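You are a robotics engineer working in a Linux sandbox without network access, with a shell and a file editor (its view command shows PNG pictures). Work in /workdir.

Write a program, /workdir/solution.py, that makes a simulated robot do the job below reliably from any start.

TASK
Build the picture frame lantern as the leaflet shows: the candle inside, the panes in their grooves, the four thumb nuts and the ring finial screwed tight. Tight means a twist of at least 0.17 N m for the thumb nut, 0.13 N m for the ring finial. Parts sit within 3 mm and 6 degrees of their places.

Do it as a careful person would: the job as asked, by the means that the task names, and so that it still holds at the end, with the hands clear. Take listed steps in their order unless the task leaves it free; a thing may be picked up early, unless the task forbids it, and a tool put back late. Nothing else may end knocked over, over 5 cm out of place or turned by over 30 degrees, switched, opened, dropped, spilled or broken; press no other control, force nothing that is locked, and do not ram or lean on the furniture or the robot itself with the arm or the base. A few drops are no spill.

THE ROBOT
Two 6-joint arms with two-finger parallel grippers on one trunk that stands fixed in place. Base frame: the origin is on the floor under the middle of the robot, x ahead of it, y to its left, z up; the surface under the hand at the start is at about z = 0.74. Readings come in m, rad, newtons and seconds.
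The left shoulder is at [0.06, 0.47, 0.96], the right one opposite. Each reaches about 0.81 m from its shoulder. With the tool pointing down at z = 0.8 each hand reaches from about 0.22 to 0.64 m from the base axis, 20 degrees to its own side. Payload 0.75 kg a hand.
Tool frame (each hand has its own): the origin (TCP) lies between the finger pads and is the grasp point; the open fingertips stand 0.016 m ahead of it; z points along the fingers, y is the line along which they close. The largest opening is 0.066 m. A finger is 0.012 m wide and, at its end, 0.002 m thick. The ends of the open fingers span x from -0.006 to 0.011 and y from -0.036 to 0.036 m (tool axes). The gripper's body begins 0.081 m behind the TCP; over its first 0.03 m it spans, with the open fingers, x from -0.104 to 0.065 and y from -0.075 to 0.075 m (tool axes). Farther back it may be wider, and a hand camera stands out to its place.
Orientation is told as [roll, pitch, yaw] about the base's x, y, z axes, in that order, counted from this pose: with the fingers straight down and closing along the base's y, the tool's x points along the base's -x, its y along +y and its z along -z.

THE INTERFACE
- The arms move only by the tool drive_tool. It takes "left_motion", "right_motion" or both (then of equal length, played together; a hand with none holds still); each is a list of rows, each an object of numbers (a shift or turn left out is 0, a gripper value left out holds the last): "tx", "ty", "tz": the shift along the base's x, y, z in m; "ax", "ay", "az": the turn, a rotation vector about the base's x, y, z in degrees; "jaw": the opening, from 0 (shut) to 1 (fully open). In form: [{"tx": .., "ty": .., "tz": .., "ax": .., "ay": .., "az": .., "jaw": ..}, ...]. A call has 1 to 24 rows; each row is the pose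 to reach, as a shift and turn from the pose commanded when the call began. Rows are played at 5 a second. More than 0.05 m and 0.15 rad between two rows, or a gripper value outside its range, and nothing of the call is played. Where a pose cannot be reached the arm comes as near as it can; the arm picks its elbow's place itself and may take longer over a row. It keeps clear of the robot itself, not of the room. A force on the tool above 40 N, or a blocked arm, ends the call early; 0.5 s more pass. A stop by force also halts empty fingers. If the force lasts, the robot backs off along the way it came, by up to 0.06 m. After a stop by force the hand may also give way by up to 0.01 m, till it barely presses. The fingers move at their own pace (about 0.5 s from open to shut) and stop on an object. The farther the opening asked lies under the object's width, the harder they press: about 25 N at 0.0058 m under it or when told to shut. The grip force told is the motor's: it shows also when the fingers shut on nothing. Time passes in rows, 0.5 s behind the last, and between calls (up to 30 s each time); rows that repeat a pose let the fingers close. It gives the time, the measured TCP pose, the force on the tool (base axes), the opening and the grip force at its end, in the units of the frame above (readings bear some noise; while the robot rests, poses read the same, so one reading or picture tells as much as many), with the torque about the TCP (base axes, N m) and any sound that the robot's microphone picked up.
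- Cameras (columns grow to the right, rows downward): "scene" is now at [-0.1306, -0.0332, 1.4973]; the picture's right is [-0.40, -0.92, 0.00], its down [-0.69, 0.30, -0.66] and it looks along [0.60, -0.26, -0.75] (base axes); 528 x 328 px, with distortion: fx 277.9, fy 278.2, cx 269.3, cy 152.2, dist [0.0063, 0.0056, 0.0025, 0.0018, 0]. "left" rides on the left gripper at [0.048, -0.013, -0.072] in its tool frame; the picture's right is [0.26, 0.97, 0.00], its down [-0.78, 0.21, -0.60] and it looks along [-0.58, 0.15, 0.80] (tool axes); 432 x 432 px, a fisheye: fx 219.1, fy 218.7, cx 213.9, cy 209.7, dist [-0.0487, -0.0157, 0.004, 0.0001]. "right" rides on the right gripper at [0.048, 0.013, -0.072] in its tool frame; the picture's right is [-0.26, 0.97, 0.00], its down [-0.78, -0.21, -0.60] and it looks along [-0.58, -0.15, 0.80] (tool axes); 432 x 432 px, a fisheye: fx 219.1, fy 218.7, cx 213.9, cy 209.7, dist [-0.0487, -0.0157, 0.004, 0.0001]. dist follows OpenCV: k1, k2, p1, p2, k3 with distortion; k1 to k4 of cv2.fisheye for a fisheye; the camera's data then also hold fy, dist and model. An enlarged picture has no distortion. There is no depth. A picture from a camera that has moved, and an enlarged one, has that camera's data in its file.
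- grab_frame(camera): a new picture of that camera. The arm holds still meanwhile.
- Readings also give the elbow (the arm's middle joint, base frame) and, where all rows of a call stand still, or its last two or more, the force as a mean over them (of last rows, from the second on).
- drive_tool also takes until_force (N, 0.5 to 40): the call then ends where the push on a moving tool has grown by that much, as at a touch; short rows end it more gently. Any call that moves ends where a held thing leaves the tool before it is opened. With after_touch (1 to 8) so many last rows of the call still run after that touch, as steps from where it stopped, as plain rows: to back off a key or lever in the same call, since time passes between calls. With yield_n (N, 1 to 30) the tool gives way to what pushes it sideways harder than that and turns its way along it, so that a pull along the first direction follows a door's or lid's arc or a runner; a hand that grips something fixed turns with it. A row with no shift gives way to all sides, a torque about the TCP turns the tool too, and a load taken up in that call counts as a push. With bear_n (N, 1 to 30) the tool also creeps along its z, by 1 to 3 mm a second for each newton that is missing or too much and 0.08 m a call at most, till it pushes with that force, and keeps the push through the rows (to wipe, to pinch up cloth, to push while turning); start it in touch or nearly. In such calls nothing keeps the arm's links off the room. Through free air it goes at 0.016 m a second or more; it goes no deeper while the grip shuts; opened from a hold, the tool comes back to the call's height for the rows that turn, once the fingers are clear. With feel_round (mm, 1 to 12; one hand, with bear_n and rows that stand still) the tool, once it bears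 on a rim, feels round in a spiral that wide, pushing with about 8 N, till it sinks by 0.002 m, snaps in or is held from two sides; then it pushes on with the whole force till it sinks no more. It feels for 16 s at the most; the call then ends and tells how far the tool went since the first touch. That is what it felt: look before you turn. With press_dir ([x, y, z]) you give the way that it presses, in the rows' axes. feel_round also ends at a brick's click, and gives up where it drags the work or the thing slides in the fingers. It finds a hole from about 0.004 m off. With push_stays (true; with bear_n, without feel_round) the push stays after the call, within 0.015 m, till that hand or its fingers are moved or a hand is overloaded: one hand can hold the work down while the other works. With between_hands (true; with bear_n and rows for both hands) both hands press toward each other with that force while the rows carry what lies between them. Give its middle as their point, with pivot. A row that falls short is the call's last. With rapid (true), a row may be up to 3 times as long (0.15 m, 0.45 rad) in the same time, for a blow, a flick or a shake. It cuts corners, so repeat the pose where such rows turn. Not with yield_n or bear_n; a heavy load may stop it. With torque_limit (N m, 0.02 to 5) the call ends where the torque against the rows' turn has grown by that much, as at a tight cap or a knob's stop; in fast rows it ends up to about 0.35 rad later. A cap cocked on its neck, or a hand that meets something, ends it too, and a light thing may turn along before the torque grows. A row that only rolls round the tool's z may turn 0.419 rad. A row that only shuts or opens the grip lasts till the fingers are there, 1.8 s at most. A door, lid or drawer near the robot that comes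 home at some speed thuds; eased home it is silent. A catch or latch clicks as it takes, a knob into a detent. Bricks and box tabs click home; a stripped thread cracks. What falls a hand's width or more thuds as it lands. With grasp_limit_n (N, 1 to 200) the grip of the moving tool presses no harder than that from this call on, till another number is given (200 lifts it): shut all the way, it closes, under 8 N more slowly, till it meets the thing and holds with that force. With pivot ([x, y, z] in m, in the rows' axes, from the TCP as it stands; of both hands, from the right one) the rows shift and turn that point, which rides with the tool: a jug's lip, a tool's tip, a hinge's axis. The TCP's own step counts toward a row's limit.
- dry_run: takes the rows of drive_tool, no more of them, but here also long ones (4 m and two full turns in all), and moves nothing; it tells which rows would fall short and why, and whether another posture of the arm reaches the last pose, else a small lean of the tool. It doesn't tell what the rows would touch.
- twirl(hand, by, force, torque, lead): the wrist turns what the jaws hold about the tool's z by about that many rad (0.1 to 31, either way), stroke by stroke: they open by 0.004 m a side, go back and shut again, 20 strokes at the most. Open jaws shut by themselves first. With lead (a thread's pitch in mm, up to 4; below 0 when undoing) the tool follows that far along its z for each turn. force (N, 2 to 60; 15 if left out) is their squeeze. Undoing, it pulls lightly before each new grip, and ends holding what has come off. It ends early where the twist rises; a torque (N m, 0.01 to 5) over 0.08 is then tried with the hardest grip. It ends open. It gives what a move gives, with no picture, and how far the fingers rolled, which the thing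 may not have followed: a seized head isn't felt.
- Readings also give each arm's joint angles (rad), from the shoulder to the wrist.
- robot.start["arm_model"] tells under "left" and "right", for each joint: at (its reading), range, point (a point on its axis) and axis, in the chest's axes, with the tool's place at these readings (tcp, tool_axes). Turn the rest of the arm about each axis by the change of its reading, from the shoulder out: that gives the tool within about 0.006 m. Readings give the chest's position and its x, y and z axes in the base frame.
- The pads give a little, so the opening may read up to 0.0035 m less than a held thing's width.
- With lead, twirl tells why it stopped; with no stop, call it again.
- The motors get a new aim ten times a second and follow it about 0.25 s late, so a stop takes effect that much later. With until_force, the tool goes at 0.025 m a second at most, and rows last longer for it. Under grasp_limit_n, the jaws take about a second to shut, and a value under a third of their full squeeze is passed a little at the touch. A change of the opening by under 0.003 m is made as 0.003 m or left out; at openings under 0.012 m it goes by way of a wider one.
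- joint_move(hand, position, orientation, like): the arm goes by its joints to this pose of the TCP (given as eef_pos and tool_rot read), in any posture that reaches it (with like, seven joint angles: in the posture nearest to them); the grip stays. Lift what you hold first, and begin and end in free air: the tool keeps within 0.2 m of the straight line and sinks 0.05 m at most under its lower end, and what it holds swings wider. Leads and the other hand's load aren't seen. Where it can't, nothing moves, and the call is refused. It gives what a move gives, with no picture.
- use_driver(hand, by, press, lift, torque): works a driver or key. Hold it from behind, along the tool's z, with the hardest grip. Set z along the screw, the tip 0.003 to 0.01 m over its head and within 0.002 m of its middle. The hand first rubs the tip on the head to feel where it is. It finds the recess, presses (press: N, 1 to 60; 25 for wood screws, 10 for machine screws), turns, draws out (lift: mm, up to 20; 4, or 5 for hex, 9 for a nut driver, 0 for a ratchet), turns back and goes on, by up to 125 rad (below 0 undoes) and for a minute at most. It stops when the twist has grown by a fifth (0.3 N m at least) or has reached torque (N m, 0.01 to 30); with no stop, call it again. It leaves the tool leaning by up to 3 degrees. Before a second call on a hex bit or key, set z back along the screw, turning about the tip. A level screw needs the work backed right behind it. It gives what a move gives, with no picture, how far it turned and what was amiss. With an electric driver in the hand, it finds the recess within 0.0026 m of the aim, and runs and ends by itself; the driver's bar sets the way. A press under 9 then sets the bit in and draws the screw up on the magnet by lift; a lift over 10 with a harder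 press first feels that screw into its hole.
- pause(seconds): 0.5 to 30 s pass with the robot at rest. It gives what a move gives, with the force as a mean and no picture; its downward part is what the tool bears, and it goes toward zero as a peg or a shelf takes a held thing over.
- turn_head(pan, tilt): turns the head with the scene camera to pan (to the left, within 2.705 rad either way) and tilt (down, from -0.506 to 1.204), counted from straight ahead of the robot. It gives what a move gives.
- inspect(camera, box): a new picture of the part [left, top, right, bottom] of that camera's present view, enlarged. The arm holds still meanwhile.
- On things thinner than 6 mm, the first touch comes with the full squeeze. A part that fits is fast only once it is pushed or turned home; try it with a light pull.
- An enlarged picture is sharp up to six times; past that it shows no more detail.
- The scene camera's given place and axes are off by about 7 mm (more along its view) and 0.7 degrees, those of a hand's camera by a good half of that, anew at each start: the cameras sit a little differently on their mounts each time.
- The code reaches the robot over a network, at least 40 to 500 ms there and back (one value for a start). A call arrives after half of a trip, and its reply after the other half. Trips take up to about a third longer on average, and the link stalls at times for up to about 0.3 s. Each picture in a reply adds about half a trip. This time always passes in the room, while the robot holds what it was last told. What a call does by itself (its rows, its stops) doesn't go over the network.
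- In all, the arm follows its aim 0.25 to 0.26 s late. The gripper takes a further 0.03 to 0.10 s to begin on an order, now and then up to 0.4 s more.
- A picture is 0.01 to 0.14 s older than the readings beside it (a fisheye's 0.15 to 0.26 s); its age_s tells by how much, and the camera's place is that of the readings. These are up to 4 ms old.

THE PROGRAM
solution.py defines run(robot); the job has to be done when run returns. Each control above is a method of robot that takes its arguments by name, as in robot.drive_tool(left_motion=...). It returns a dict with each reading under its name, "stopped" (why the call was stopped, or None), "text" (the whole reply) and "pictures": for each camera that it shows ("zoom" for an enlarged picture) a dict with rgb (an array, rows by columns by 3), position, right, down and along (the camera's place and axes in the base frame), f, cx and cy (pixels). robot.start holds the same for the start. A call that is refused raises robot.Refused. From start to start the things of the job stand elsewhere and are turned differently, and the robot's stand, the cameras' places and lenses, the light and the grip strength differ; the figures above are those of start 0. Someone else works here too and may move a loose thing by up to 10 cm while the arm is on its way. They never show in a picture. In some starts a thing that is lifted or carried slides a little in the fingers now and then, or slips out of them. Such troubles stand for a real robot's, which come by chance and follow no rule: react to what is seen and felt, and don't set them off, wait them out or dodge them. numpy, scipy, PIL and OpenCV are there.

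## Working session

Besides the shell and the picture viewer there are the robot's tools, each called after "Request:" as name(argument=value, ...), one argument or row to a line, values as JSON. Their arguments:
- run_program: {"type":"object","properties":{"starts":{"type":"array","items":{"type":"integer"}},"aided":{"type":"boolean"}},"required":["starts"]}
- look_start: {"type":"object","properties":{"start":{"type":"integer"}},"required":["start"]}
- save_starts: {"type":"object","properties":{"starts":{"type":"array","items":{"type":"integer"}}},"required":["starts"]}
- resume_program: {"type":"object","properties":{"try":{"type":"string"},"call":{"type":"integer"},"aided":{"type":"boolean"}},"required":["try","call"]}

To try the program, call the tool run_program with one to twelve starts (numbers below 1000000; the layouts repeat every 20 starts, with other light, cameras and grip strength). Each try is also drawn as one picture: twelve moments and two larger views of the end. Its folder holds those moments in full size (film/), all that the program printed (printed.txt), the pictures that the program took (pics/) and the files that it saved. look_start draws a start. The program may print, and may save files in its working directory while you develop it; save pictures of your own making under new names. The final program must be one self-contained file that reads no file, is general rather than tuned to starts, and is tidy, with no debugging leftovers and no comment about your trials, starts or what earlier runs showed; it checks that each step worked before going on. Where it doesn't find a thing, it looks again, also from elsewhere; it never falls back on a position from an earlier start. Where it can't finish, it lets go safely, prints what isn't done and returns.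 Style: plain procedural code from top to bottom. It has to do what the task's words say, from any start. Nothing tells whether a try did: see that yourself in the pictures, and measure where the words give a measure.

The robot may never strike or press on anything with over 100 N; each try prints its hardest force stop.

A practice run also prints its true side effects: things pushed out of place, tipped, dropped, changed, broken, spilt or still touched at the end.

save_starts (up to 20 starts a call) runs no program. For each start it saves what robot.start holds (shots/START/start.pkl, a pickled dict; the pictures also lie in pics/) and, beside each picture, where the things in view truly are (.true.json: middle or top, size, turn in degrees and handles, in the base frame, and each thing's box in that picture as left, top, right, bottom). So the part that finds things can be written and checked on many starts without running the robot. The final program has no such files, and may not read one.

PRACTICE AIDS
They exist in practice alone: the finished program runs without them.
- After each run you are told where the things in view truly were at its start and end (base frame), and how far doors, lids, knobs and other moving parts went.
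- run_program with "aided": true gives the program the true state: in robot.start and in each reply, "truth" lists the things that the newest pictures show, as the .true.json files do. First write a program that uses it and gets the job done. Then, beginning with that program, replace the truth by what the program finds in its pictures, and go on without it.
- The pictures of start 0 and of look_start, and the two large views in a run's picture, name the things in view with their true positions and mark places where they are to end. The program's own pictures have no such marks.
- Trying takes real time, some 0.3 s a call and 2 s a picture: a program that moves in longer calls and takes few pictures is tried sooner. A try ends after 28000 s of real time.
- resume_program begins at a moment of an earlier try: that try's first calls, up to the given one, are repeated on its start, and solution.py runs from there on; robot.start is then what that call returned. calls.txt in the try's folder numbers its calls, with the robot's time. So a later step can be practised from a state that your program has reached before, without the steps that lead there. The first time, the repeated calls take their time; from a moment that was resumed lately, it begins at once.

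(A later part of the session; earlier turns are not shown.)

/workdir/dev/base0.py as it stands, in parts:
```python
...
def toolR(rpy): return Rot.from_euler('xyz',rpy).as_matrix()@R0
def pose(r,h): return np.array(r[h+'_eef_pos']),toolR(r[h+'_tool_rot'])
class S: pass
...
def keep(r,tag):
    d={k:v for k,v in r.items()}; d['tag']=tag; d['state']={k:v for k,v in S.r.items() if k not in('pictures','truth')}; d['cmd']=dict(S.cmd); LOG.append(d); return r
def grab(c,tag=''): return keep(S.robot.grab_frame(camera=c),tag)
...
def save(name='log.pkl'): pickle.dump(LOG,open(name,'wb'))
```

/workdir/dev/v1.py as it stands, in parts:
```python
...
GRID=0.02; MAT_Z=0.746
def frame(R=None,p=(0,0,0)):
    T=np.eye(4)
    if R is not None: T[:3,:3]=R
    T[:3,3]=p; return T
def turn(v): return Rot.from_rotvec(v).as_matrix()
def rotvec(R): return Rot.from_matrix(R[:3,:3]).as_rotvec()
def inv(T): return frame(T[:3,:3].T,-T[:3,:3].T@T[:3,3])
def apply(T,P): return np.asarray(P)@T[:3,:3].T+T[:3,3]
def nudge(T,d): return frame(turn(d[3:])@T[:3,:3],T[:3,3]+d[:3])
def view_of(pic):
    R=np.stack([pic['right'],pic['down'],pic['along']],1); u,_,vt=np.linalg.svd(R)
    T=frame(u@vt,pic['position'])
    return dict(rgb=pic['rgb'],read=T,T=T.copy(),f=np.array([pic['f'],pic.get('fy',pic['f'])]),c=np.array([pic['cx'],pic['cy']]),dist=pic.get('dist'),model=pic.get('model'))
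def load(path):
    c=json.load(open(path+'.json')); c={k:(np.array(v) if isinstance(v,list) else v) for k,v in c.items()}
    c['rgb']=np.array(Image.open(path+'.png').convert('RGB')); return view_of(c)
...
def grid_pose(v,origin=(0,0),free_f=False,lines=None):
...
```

```bash
cd /workdir; cat > dev/k1.py <<'EOF'
from v1 import *
R0=np.diag([-1.,1.,-1.])
def tool_of(r,h): return frame(Rot.from_euler('xyz',r[h+'_tool_rot']).as_matrix()@R0,r[h+'_eef_pos'])
J6=[0,1,3,4,5,6]
def make_arm(start,h):
    m=start['arm_model'][h]; c=np.array(start['chest position'])
    u,_,vt=np.linalg.svd(np.array(m['tool_axes']).T)
    ax=np.array(m['axis'])[J6]
    return dict(at=np.array(m['at'])[J6],pt=np.array(m['point'])[J6]+c,ax=ax/np.linalg.norm(ax,axis=1,keepdims=True),T=frame(u@vt,np.array(m['tcp'])+c),range=np.array(m['range'])[J6])
def fk(a,q,jac=False):
    T=np.eye(4); P=[];A=[]
    for j in range(6):
        P.append(apply(T,a['pt'][j])); A.append(T[:3,:3]@a['ax'][j])
        R=turn(a['ax'][j]*(q[j]-a['at'][j])); T=T@frame(R,a['pt'][j]-R@a['pt'][j])
    T=T@a['T']
    if not jac: return T
    P,A=np.array(P),np.array(A)
    return T,np.c_[np.cross(A,T[:3,3]-P),A].T
def delta(A,B): return np.r_[A[:3,3]-B[:3,3],rotvec(A[:3,:3]@B[:3,:3].T)]
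def ik(a,T,q):
    q=q.copy()
    for _ in range(20):
        F,J=fk(a,q,True); q+=np.linalg.solve(J,delta(T,F))
    return q
EOF
python3 - <<'EOF'
import sys; sys.path.insert(0,'dev')
from k1 import *
np.set_printoptions(precision=2,suppress=True,linewidth=170)
for s in (0,1):
    st=pickle.load(open(f'shots/{s}/start.pkl','rb')); L=pickle.load(open(f'runs/005_start{s}/log.pkl','rb'))
    for h in ('right','left'):
        a=make_arm(st,h); E=[];U=[]
        for d in L:
            if d['tag']=='cal_'+h:
                r=d['state']; q=np.array(r[h+'_joint angles'])[J6]; E.append(delta(tool_of(r,h),fk(a,q))*1000)
                U.append((ik(a,frame(d['cmd'][h][1],d['cmd'][h][0]),q)-q)*1000)
        print(s,h,'fk err',np.mean(E,0),np.std(E,0))
        if s==0 and h=='right': print(np.array(U).T.round(0))
s=0; h='right';st=pickle.load(open(f'shots/{s}/start.pkl','rb')); L=pickle.load(open(f'runs/005_start{s}/log.pkl','rb')); a=make_arm(st,h)
import matplotlib; matplotlib.use('Agg'); import matplotlib.pyplot as plt
D=[d for d in L if d['tag'].startswith('sweep') or d['tag']=='pause']
Q=np.array([np.array(d['state'][h+'_joint angles'])[J6] for d in D]); QC=np.array([ik(a,frame(d['cmd'][h][1],d['cmd'][h][0]),Q[0]) for d in D])
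P=np.array([d['state'][h+'_eef_pos'] for d in D]); PC=np.array([d['cmd'][h][0] for d in D])
I=[];TP=[]
for i,d in enumerate(D):
    if d['pictures']:
        v=view_of(d['pictures']['zoom']); g=grid_pose(v,(0.003,-0.007)); off=inv(v['read'])@tool_of(d['state'],h)
        if not I: off0=off
        I.append(i); T=g['T']; T[:2,3]-=np.round((T[:2,3]-v['read'][:2,3]-[0.003,-0.005])/GRID)*GRID; TP.append((T@off0)[:3,3])
TP=np.array(TP); TP-= (TP-P[I]).mean(0)
f,ax=plt.subplots(3,3,figsize=(16,10))
for j in range(6): ax.flat[j].plot((Q[:,j]-Q[0,j])*1000,'.-'); ax.flat[j].plot((QC[:,j]-Q[0,j])*1000); ax.flat[j].set_title(f'j{j}')
for j in range(3): ax[2,j].plot(P[:,j]*1000,'.-'); ax[2,j].plot(PC[:,j]*1000); ax[2,j].plot(I,TP[:,j]*1000,'rx')
plt.tight_layout(); plt.savefig('/tmp/a.png',dpi=90)
ims=[d['pictures']['zoom']['rgb'] for d in L if d['tag'] in('push0','push1','push2')]
Image.fromarray(np.hstack(ims)).save('/tmp/b.png')
EOF
```

```text
0 right fk err [ 0.04 -0.04  0.26  0.32 -0.55 -0.14] [0.24 0.22 0.3  0.91 1.12 0.91]
[[ -1.   4.  -2.  13.   0.  10.  15.   1.   6.   1.  -8.  -3.   1.  -4.  -8.   3.  -2.  -7.   4.  -7.  -9.  -2.]
 [ 12.  -4. -16.  -9.  -6. -13.  13.   5.   7.   9.  -0.  10.  -1.  -6. -20. -12.  -7.   1. -16.  -6.   2.   4.]
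 [-31.  -3.  -0.  12.   0.  13. -11.  -9. -20.   0.   4. -20.  -5.  -6.  14.  -5.   3. -15.   4. -16. -14.  -1.]
 [ 16.  -1.   8. -25. -11. -16. -18.  -9. -11.   0.  11.   9. -27.  21.   1.  -3.  17.  15. -18.   3.  11.  -4.]
 [  3.   5.  -2. -20. -18. -22.   2.  -5.   2.  -6.  -5.   3. -14. -11. -11.   5.  -7.  -0.  -8.   2.  -0.  -6.]
 [ -7.   3.   2.  21.   6.  10.  22.   4.  11.   1.  -6. -16.  10.  -2.  -6.  -1.  -9.   2.  13.   2.  -3.  -3.]]
0 left fk err [ 0.17  0.12  0.07  0.19 -0.39  0.44] [0.33 0.23 0.31 0.96 0.88 1.13]
1 right fk err [ 0.19 -0.03 -0.05  0.31 -0.03 -0.36] [0.21 0.26 0.32 0.67 0.89 0.97]
1 left fk err [ 0.17  0.01 -0.17  0.17  0.23 -0.02] [0.26 0.2  0.3  0.98 1.07 1.01]Traceback (most recent call last):
  File "<stdin>", line 15, in <module>
ModuleNotFoundError: No module named 'matplotlib'
```

View /tmp/a.png

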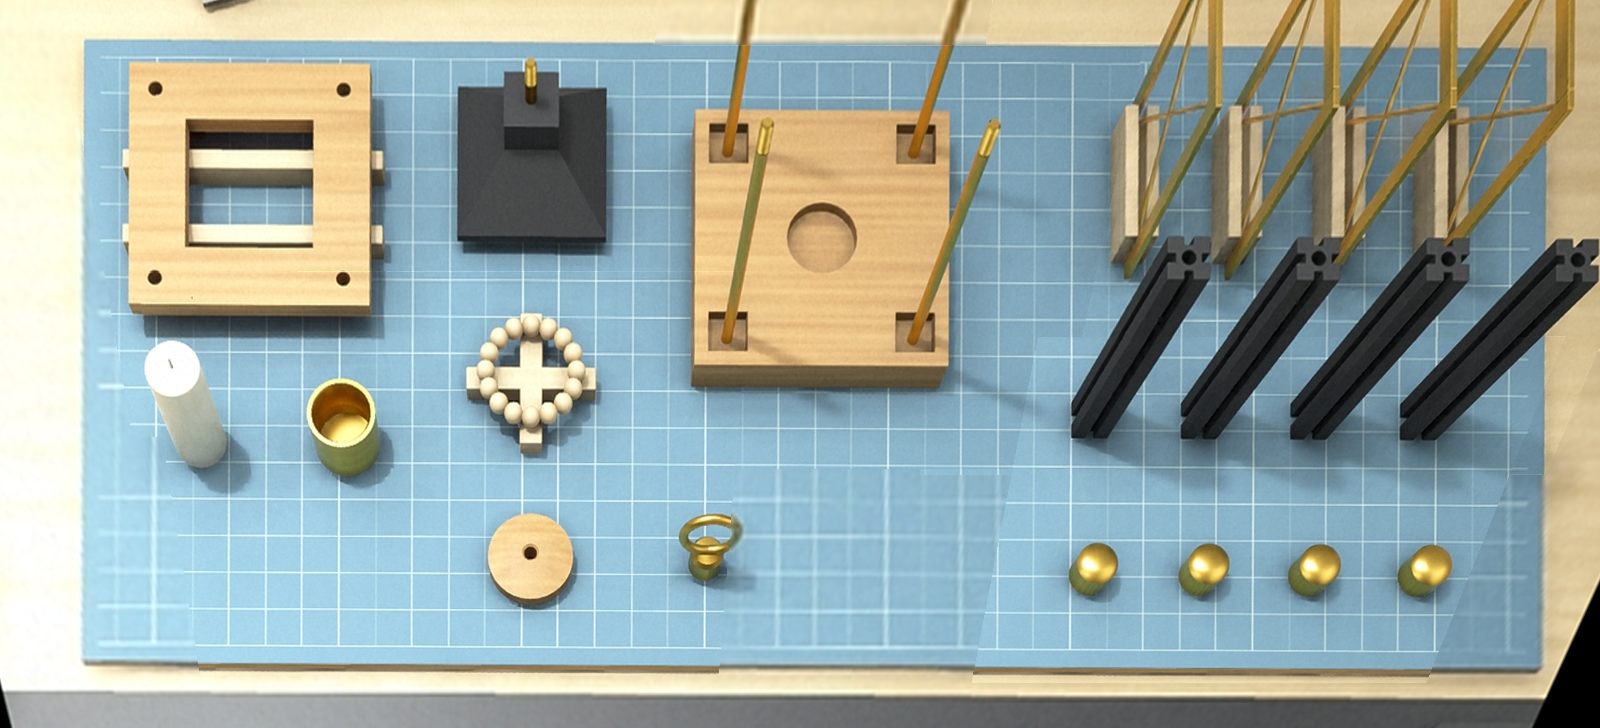

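View /tmp/b.png

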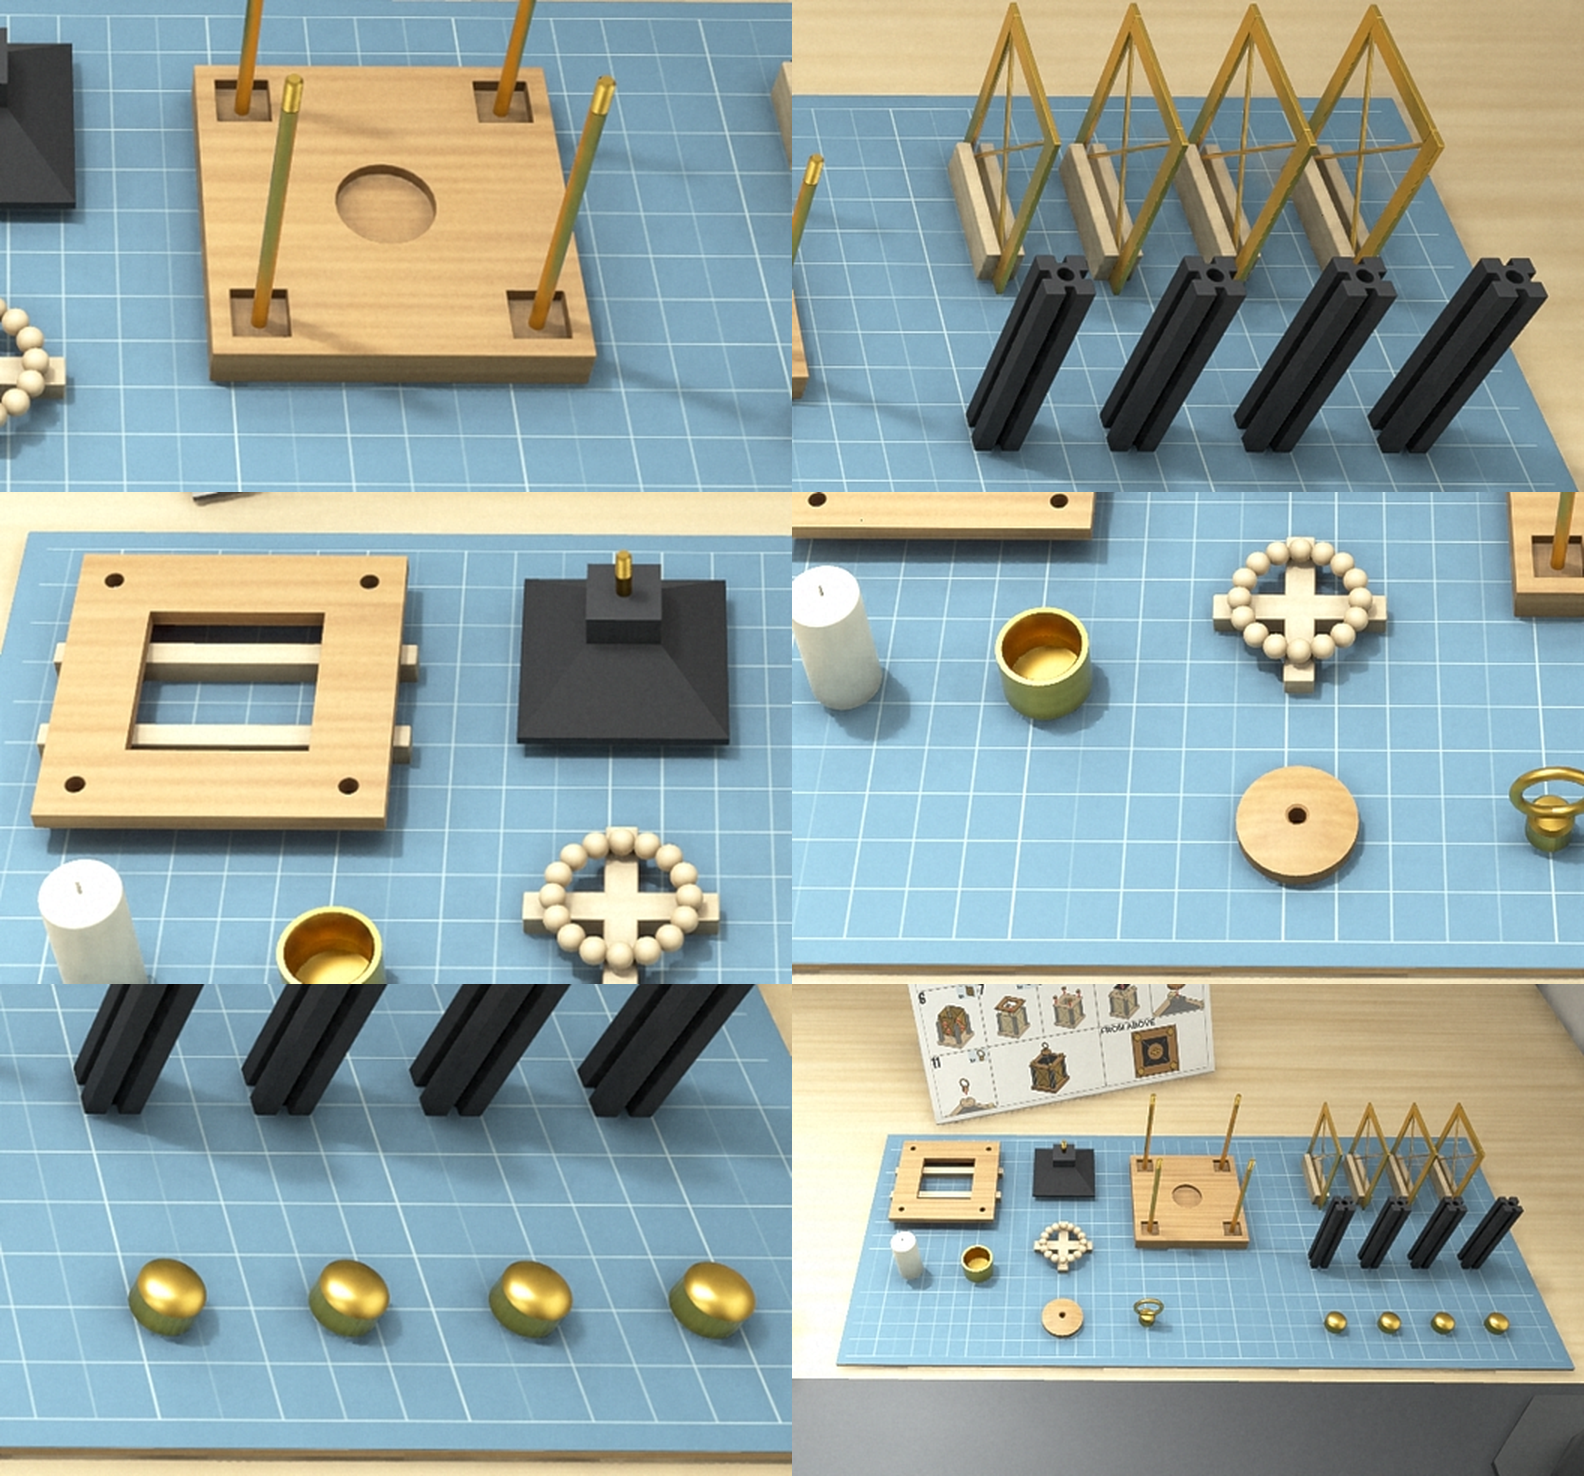

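```bash
cd /workdir; cat > dev/plot.py <<'EOF'
import numpy as np, cv2
from PIL import Image
COL=[(0,0,220),(230,120,0),(220,0,0),(0,150,0),(150,0,150),(0,0,0)]
def panel(series,title='',w=480,h=260):
    im=np.full((h,w,3),255,np.uint8)
    S=[(np.arange(len(s)),np.asarray(s,float),'l') if not isinstance(s,tuple) else s for s in series]
    X=np.concatenate([s[0] for s in S]);Y=np.concatenate([s[1] for s in S]); x0,x1,y0,y1=X.min(),X.max()+1e-9,np.nanmin(Y),np.nanmax(Y)+1e-9
    f=lambda x,y:(int(45+(x-x0)/(x1-x0)*(w-55)),int(h-15-(y-y0)/(y1-y0)*(h-35)))
    for y in np.linspace(y0,y1,5): cv2.line(im,f(x0,y),f(x1,y),(220,220,220)); cv2.putText(im,f'{y:.4g}',(0,f(x0,y)[1]+4),0,0.35,(0,0,0))
    cv2.putText(im,f'{title} x:{x0:.4g}..{x1:.4g}',(50,12),0,0.45,(0,0,0))
    for k,(x,y,m) in enumerate(S):
        P=[f(a,b) for a,b in zip(x,y)]
        if m=='l': cv2.polylines(im,[np.array(P)],False,COL[k%6],1,cv2.LINE_AA)
        else:
            for p in P: cv2.circle(im,p,2,COL[k%6],-1)
    return im
def sheet(ims,cols,out):
    h=max(i.shape[0] for i in ims);w=max(i.shape[1] for i in ims); W=np.zeros((h*((len(ims)+cols-1)//cols),w*cols,3),np.uint8)
    for k,i in enumerate(ims): W[k//cols*h:k//cols*h+i.shape[0],k%cols*w:k%cols*w+i.shape[1]]=i
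    Image.fromarray(W).save(out)
EOF
rm /tmp/a.png /tmp/b.png; python3 - <<'EOF'
import sys; sys.path.insert(0,'dev')
from k1 import *
from plot import *
s=0; h='right';st=pickle.load(open(f'shots/{s}/start.pkl','rb')); L=pickle.load(open(f'runs/005_start{s}/log.pkl','rb')); a=make_arm(st,h)
D=[d for d in L if d['tag'].startswith('sweep') or d['tag']=='pause']
Q=np.array([np.array(d['state'][h+'_joint angles'])[J6] for d in D]); QC=np.array([ik(a,frame(d['cmd'][h][1],d['cmd'][h][0]),Q[0]) for d in D])
P=np.array([d['state'][h+'_eef_pos'] for d in D]); PC=np.array([d['cmd'][h][0] for d in D])
I=[];TP=[]
for i,d in enumerate(D):
    if d['pictures']:
        v=view_of(d['pictures']['zoom']); g=grid_pose(v,(0.003,-0.007)); off=inv(v['read'])@tool_of(d['state'],h)
        if not I: off0=off
        I.append(i); T=g['T']; T[:2,3]-=np.round((T[:2,3]-v['read'][:2,3]-[0.003,-0.005])/GRID)*GRID; TP.append((T@off0)[:3,3])
TP=np.array(TP); TP-= (TP-P[I]).mean(0)
ims=[panel([(Q[:,j]-Q[0,j])*1000,(QC[:,j]-Q[0,j])*1000],f'j{j}') for j in range(6)]+[panel([P[:,j]*1000,PC[:,j]*1000,(np.array(I),TP[:,j]*1000,'.')],'xyz'[j]) for j in range(3)]
ims+=[d['pictures']['zoom']['rgb'][30:290,24:504] for d in L if d['tag'] in('push0','push1','push2')]
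sheet(ims,3,'/tmp/a.png')
EOF
```

```text
(no output)
```

View /tmp/a.png

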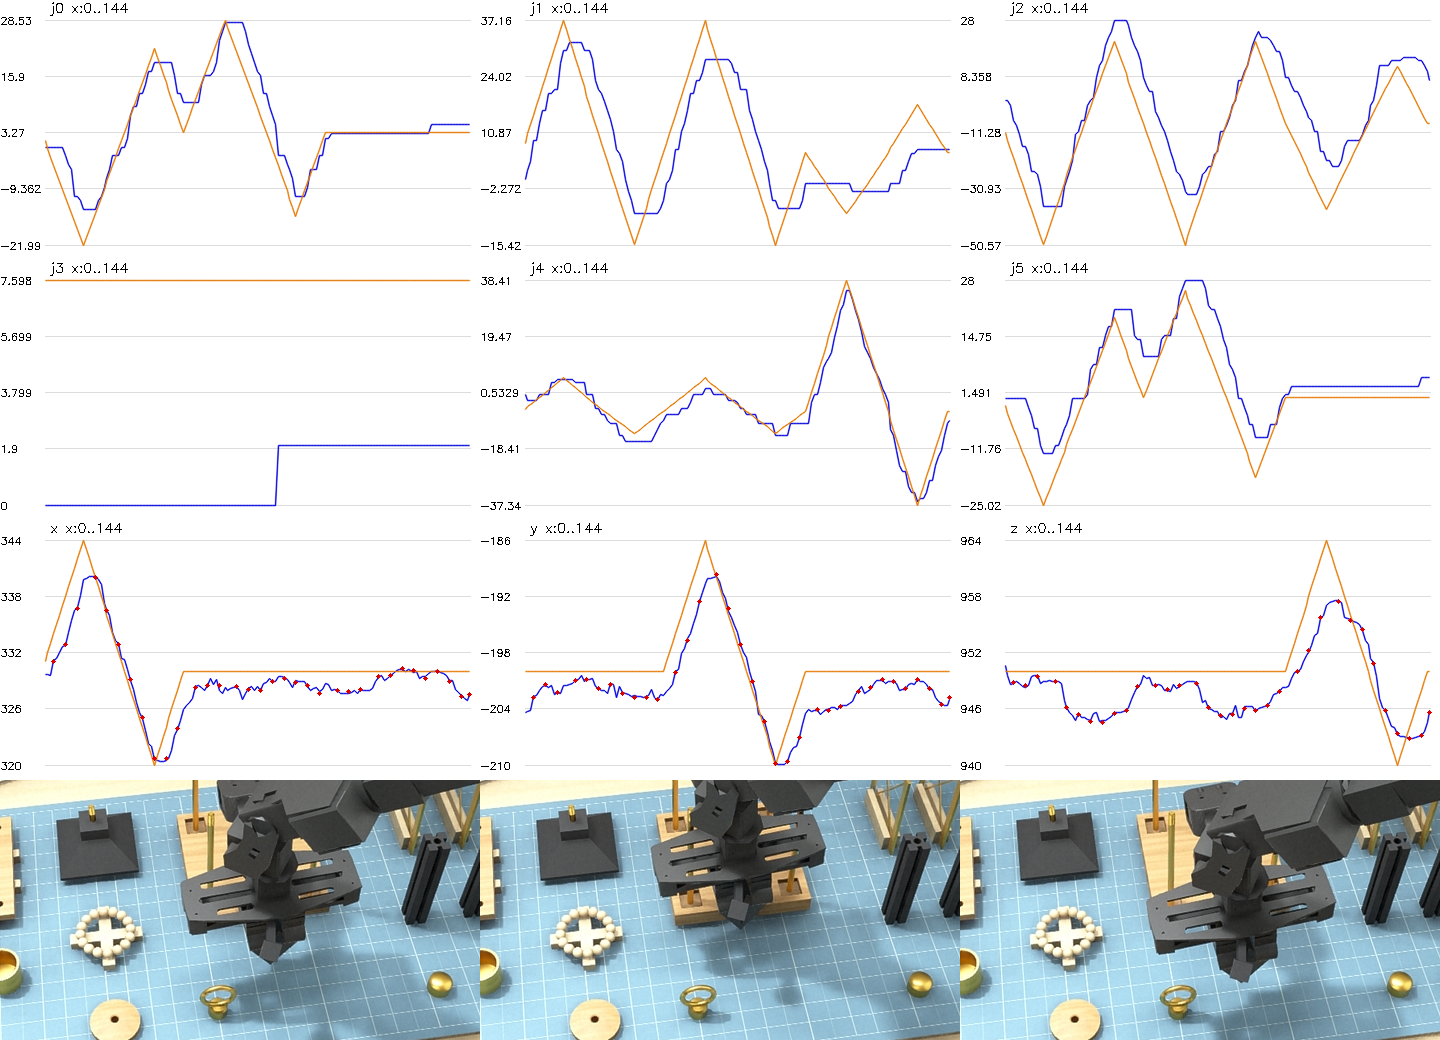

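```bash
cd /workdir; cat > dev/cal1.py <<'EOF'
from k1 import *
from scipy.optimize import least_squares
np.set_printoptions(precision=2,suppress=True,linewidth=170)
def grav(a,q):
    T=np.eye(4); P=[];A=[]
    for j in range(6):
        P.append(apply(T,a['pt'][j])); A.append(T[:3,:3]@a['ax'][j])
        R=turn(a['ax'][j]*(q[j]-a['at'][j])); T=T@frame(R,a['pt'][j]-R@a['pt'][j])
    T=T@a['T']
    C=[P[0],(P[1]+P[2])/2,(P[2]+P[3])/2,(P[3]+P[4])/2,(P[4]+P[5])/2,apply(T,[0,0,-0.1])]; M=[0,0.8,0.35,0.4,0.1,0.6]
    return np.array([sum(np.cross(C[k]-P[j],[0,0,-9.8*M[k]])@A[j] for k in range(j,6)) for j in range(6)])
for s in (0,1):
  st=pickle.load(open(f'shots/{s}/start.pkl','rb')); L=pickle.load(open(f'runs/005_start{s}/log.pkl','rb'))
  for h in ('right','left'):
    a=make_arm(st,h); D=[]
    for d in L:
        if d['tag']!='cal_'+h: continue
        v=view_of(d['pictures']['zoom']); g=grid_pose(v,(0.003,-0.007))
        if g is None or g['n']<600 or g['inl']<0.9: continue
        T=g['T']; T[:2,3]-=np.round((T[:2,3]-v['read'][:2,3])/GRID)*GRID
        tool=tool_of(d['state'],h); q=ik(a,tool,np.array(d['state'][h+'_joint angles'])[J6])
        D.append((q,inv(tool)@v['read'],T,grav(a,q)))
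    M=D[0][1]
    def res(x,mode):
        out=[]
        for q,_,T,tau in D:
            dq=x[:6]+x[18:24]*tau+x[24:30]*np.tanh(tau/0.05)
            F=nudge(fk(a,q+dq)@nudge(M,x[6:12]),np.zeros(6)); F=frame(turn(x[15:18]),x[12:15])@F
            e=delta(T,F); e[:2]=(e[:2]+0.01)%0.02-0.01
            out.append(e/np.r_[[0.0005]*3,[0.002]*3])
        pr=np.r_[[0.04]*6,[0.004]*3,[0.01]*3,[0.005 if mode&1 else 1e-5]*3,[0.01 if mode&1 else 1e-5]*3,[0.02 if mode&2 else 1e-6]*6,[0.005 if mode&4 else 1e-6]*6]
        return np.r_[np.ravel(out),x/pr]
    for mode in (1,3,7):
        r=least_squares(res,np.zeros(30),args=(mode,),x_scale=1e-3,loss='soft_l1',f_scale=2); e=r.fun[:-30].reshape(-1,6)*np.r_[[0.5]*3,[2]*3]
        print(s,h,len(D),mode,'rms',e.std(0))
        if mode==7: print('   dq',r.x[:6]*1000,'mount',r.x[6:12]*1000,'\n   world',r.x[12:18]*1000,'comp',r.x[18:24]*1000,'lash',r.x[24:]*1000)
EOF
PYTHONPATH=dev python3 dev/cal1.py
```

```text
Traceback (most recent call last):
  File "/workdir/dev/cal1.py", line 1, in <module>
    from k1 import *
  File "/workdir/dev/k1.py", line 1, in <module>
    from v1 import *
  File "/workdir/dev/v1.py", line 1, in <module>
    import numpy as np, cv2, json, pickle
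ModuleNotFoundError: No module named 'cv2'
```

```bash
cd /workdir; echo $PYTHONPATH; python3 dev/cal1.py
```

```text
0 right 22 1 rms [0.29 0.18 0.16 0.96 1.04 0.85]
0 right 22 3 rms [0.3  0.17 0.16 0.96 0.97 0.84]
0 right 22 7 rms [0.3  0.17 0.16 0.97 0.97 0.83]
   dq [ 13.3    1.15  -3.69 -52.11  21.88 -12.62] mount [-1.05 -5.04  2.88  3.3   0.    0.43] 
   world [ 1.07 -0.48 -2.11 -3.33  1.17  2.73] comp [-0.    0.11 -0.1   6.26 -0.87  0.01] lash [-0.    0.02 -0.06 -0.39  0.01  0.01]
0 left 22 1 rms [0.49 0.43 1.51 3.92 3.86 0.82]
0 left 22 3 rms [0.48 0.42 1.43 3.67 3.63 0.94]
0 left 22 7 rms [0.47 0.42 1.43 3.65 3.58 0.92]
   dq [  8.27   1.22 -21.81  -2.28 -24.8   -7.02] mount [ 0.57 -0.94  6.21  6.93  1.31  0.67] 
   world [-3.85 -1.9   0.74 -2.08  1.95  6.08] comp [ -0.    -0.25   6.75   0.18 -20.17  -0.  ] lash [ 0.    0.02 -0.33  0.37  0.75 -0.  ]
1 right 22 1 rms [0.32 0.22 0.14 0.71 0.95 0.69]
1 right 22 3 rms [0.32 0.22 0.14 0.7  0.94 0.69]
1 right 22 7 rms [0.32 0.22 0.14 0.69 0.94 0.69]
   dq [-13.56   4.61   3.64  19.2   18.69  16.1 ] mount [ 1.51 -1.39  0.84 -3.68  4.46  1.52] 
   world [ 5.33 -0.63  0.47  1.6  -4.8   8.52] comp [-0.   -0.01 -0.06 -2.93 -2.64  0.01] lash [-0.    0.07  0.06  0.15  0.12  0.01]
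1 left 22 1 rms [0.37 0.32 0.67 1.05 1.42 0.98]
1 left 22 3 rms [0.38 0.34 0.64 0.91 1.31 0.96]
1 left 22 7 rms [0.38 0.33 0.64 0.93 1.29 0.95]
   dq [-22.24   3.8  -13.17  41.96  20.69  16.56] mount [-2.76  0.01  1.07 -3.58 -2.5  -0.82] 
   world [ 5.35  0.08 -0.78 -2.61 -5.38 -8.08] comp [-0.   -0.08  4.11  6.93 -9.59  0.  ] lash [-0.    0.06 -0.2  -0.91 -0.04  0.  ]
```

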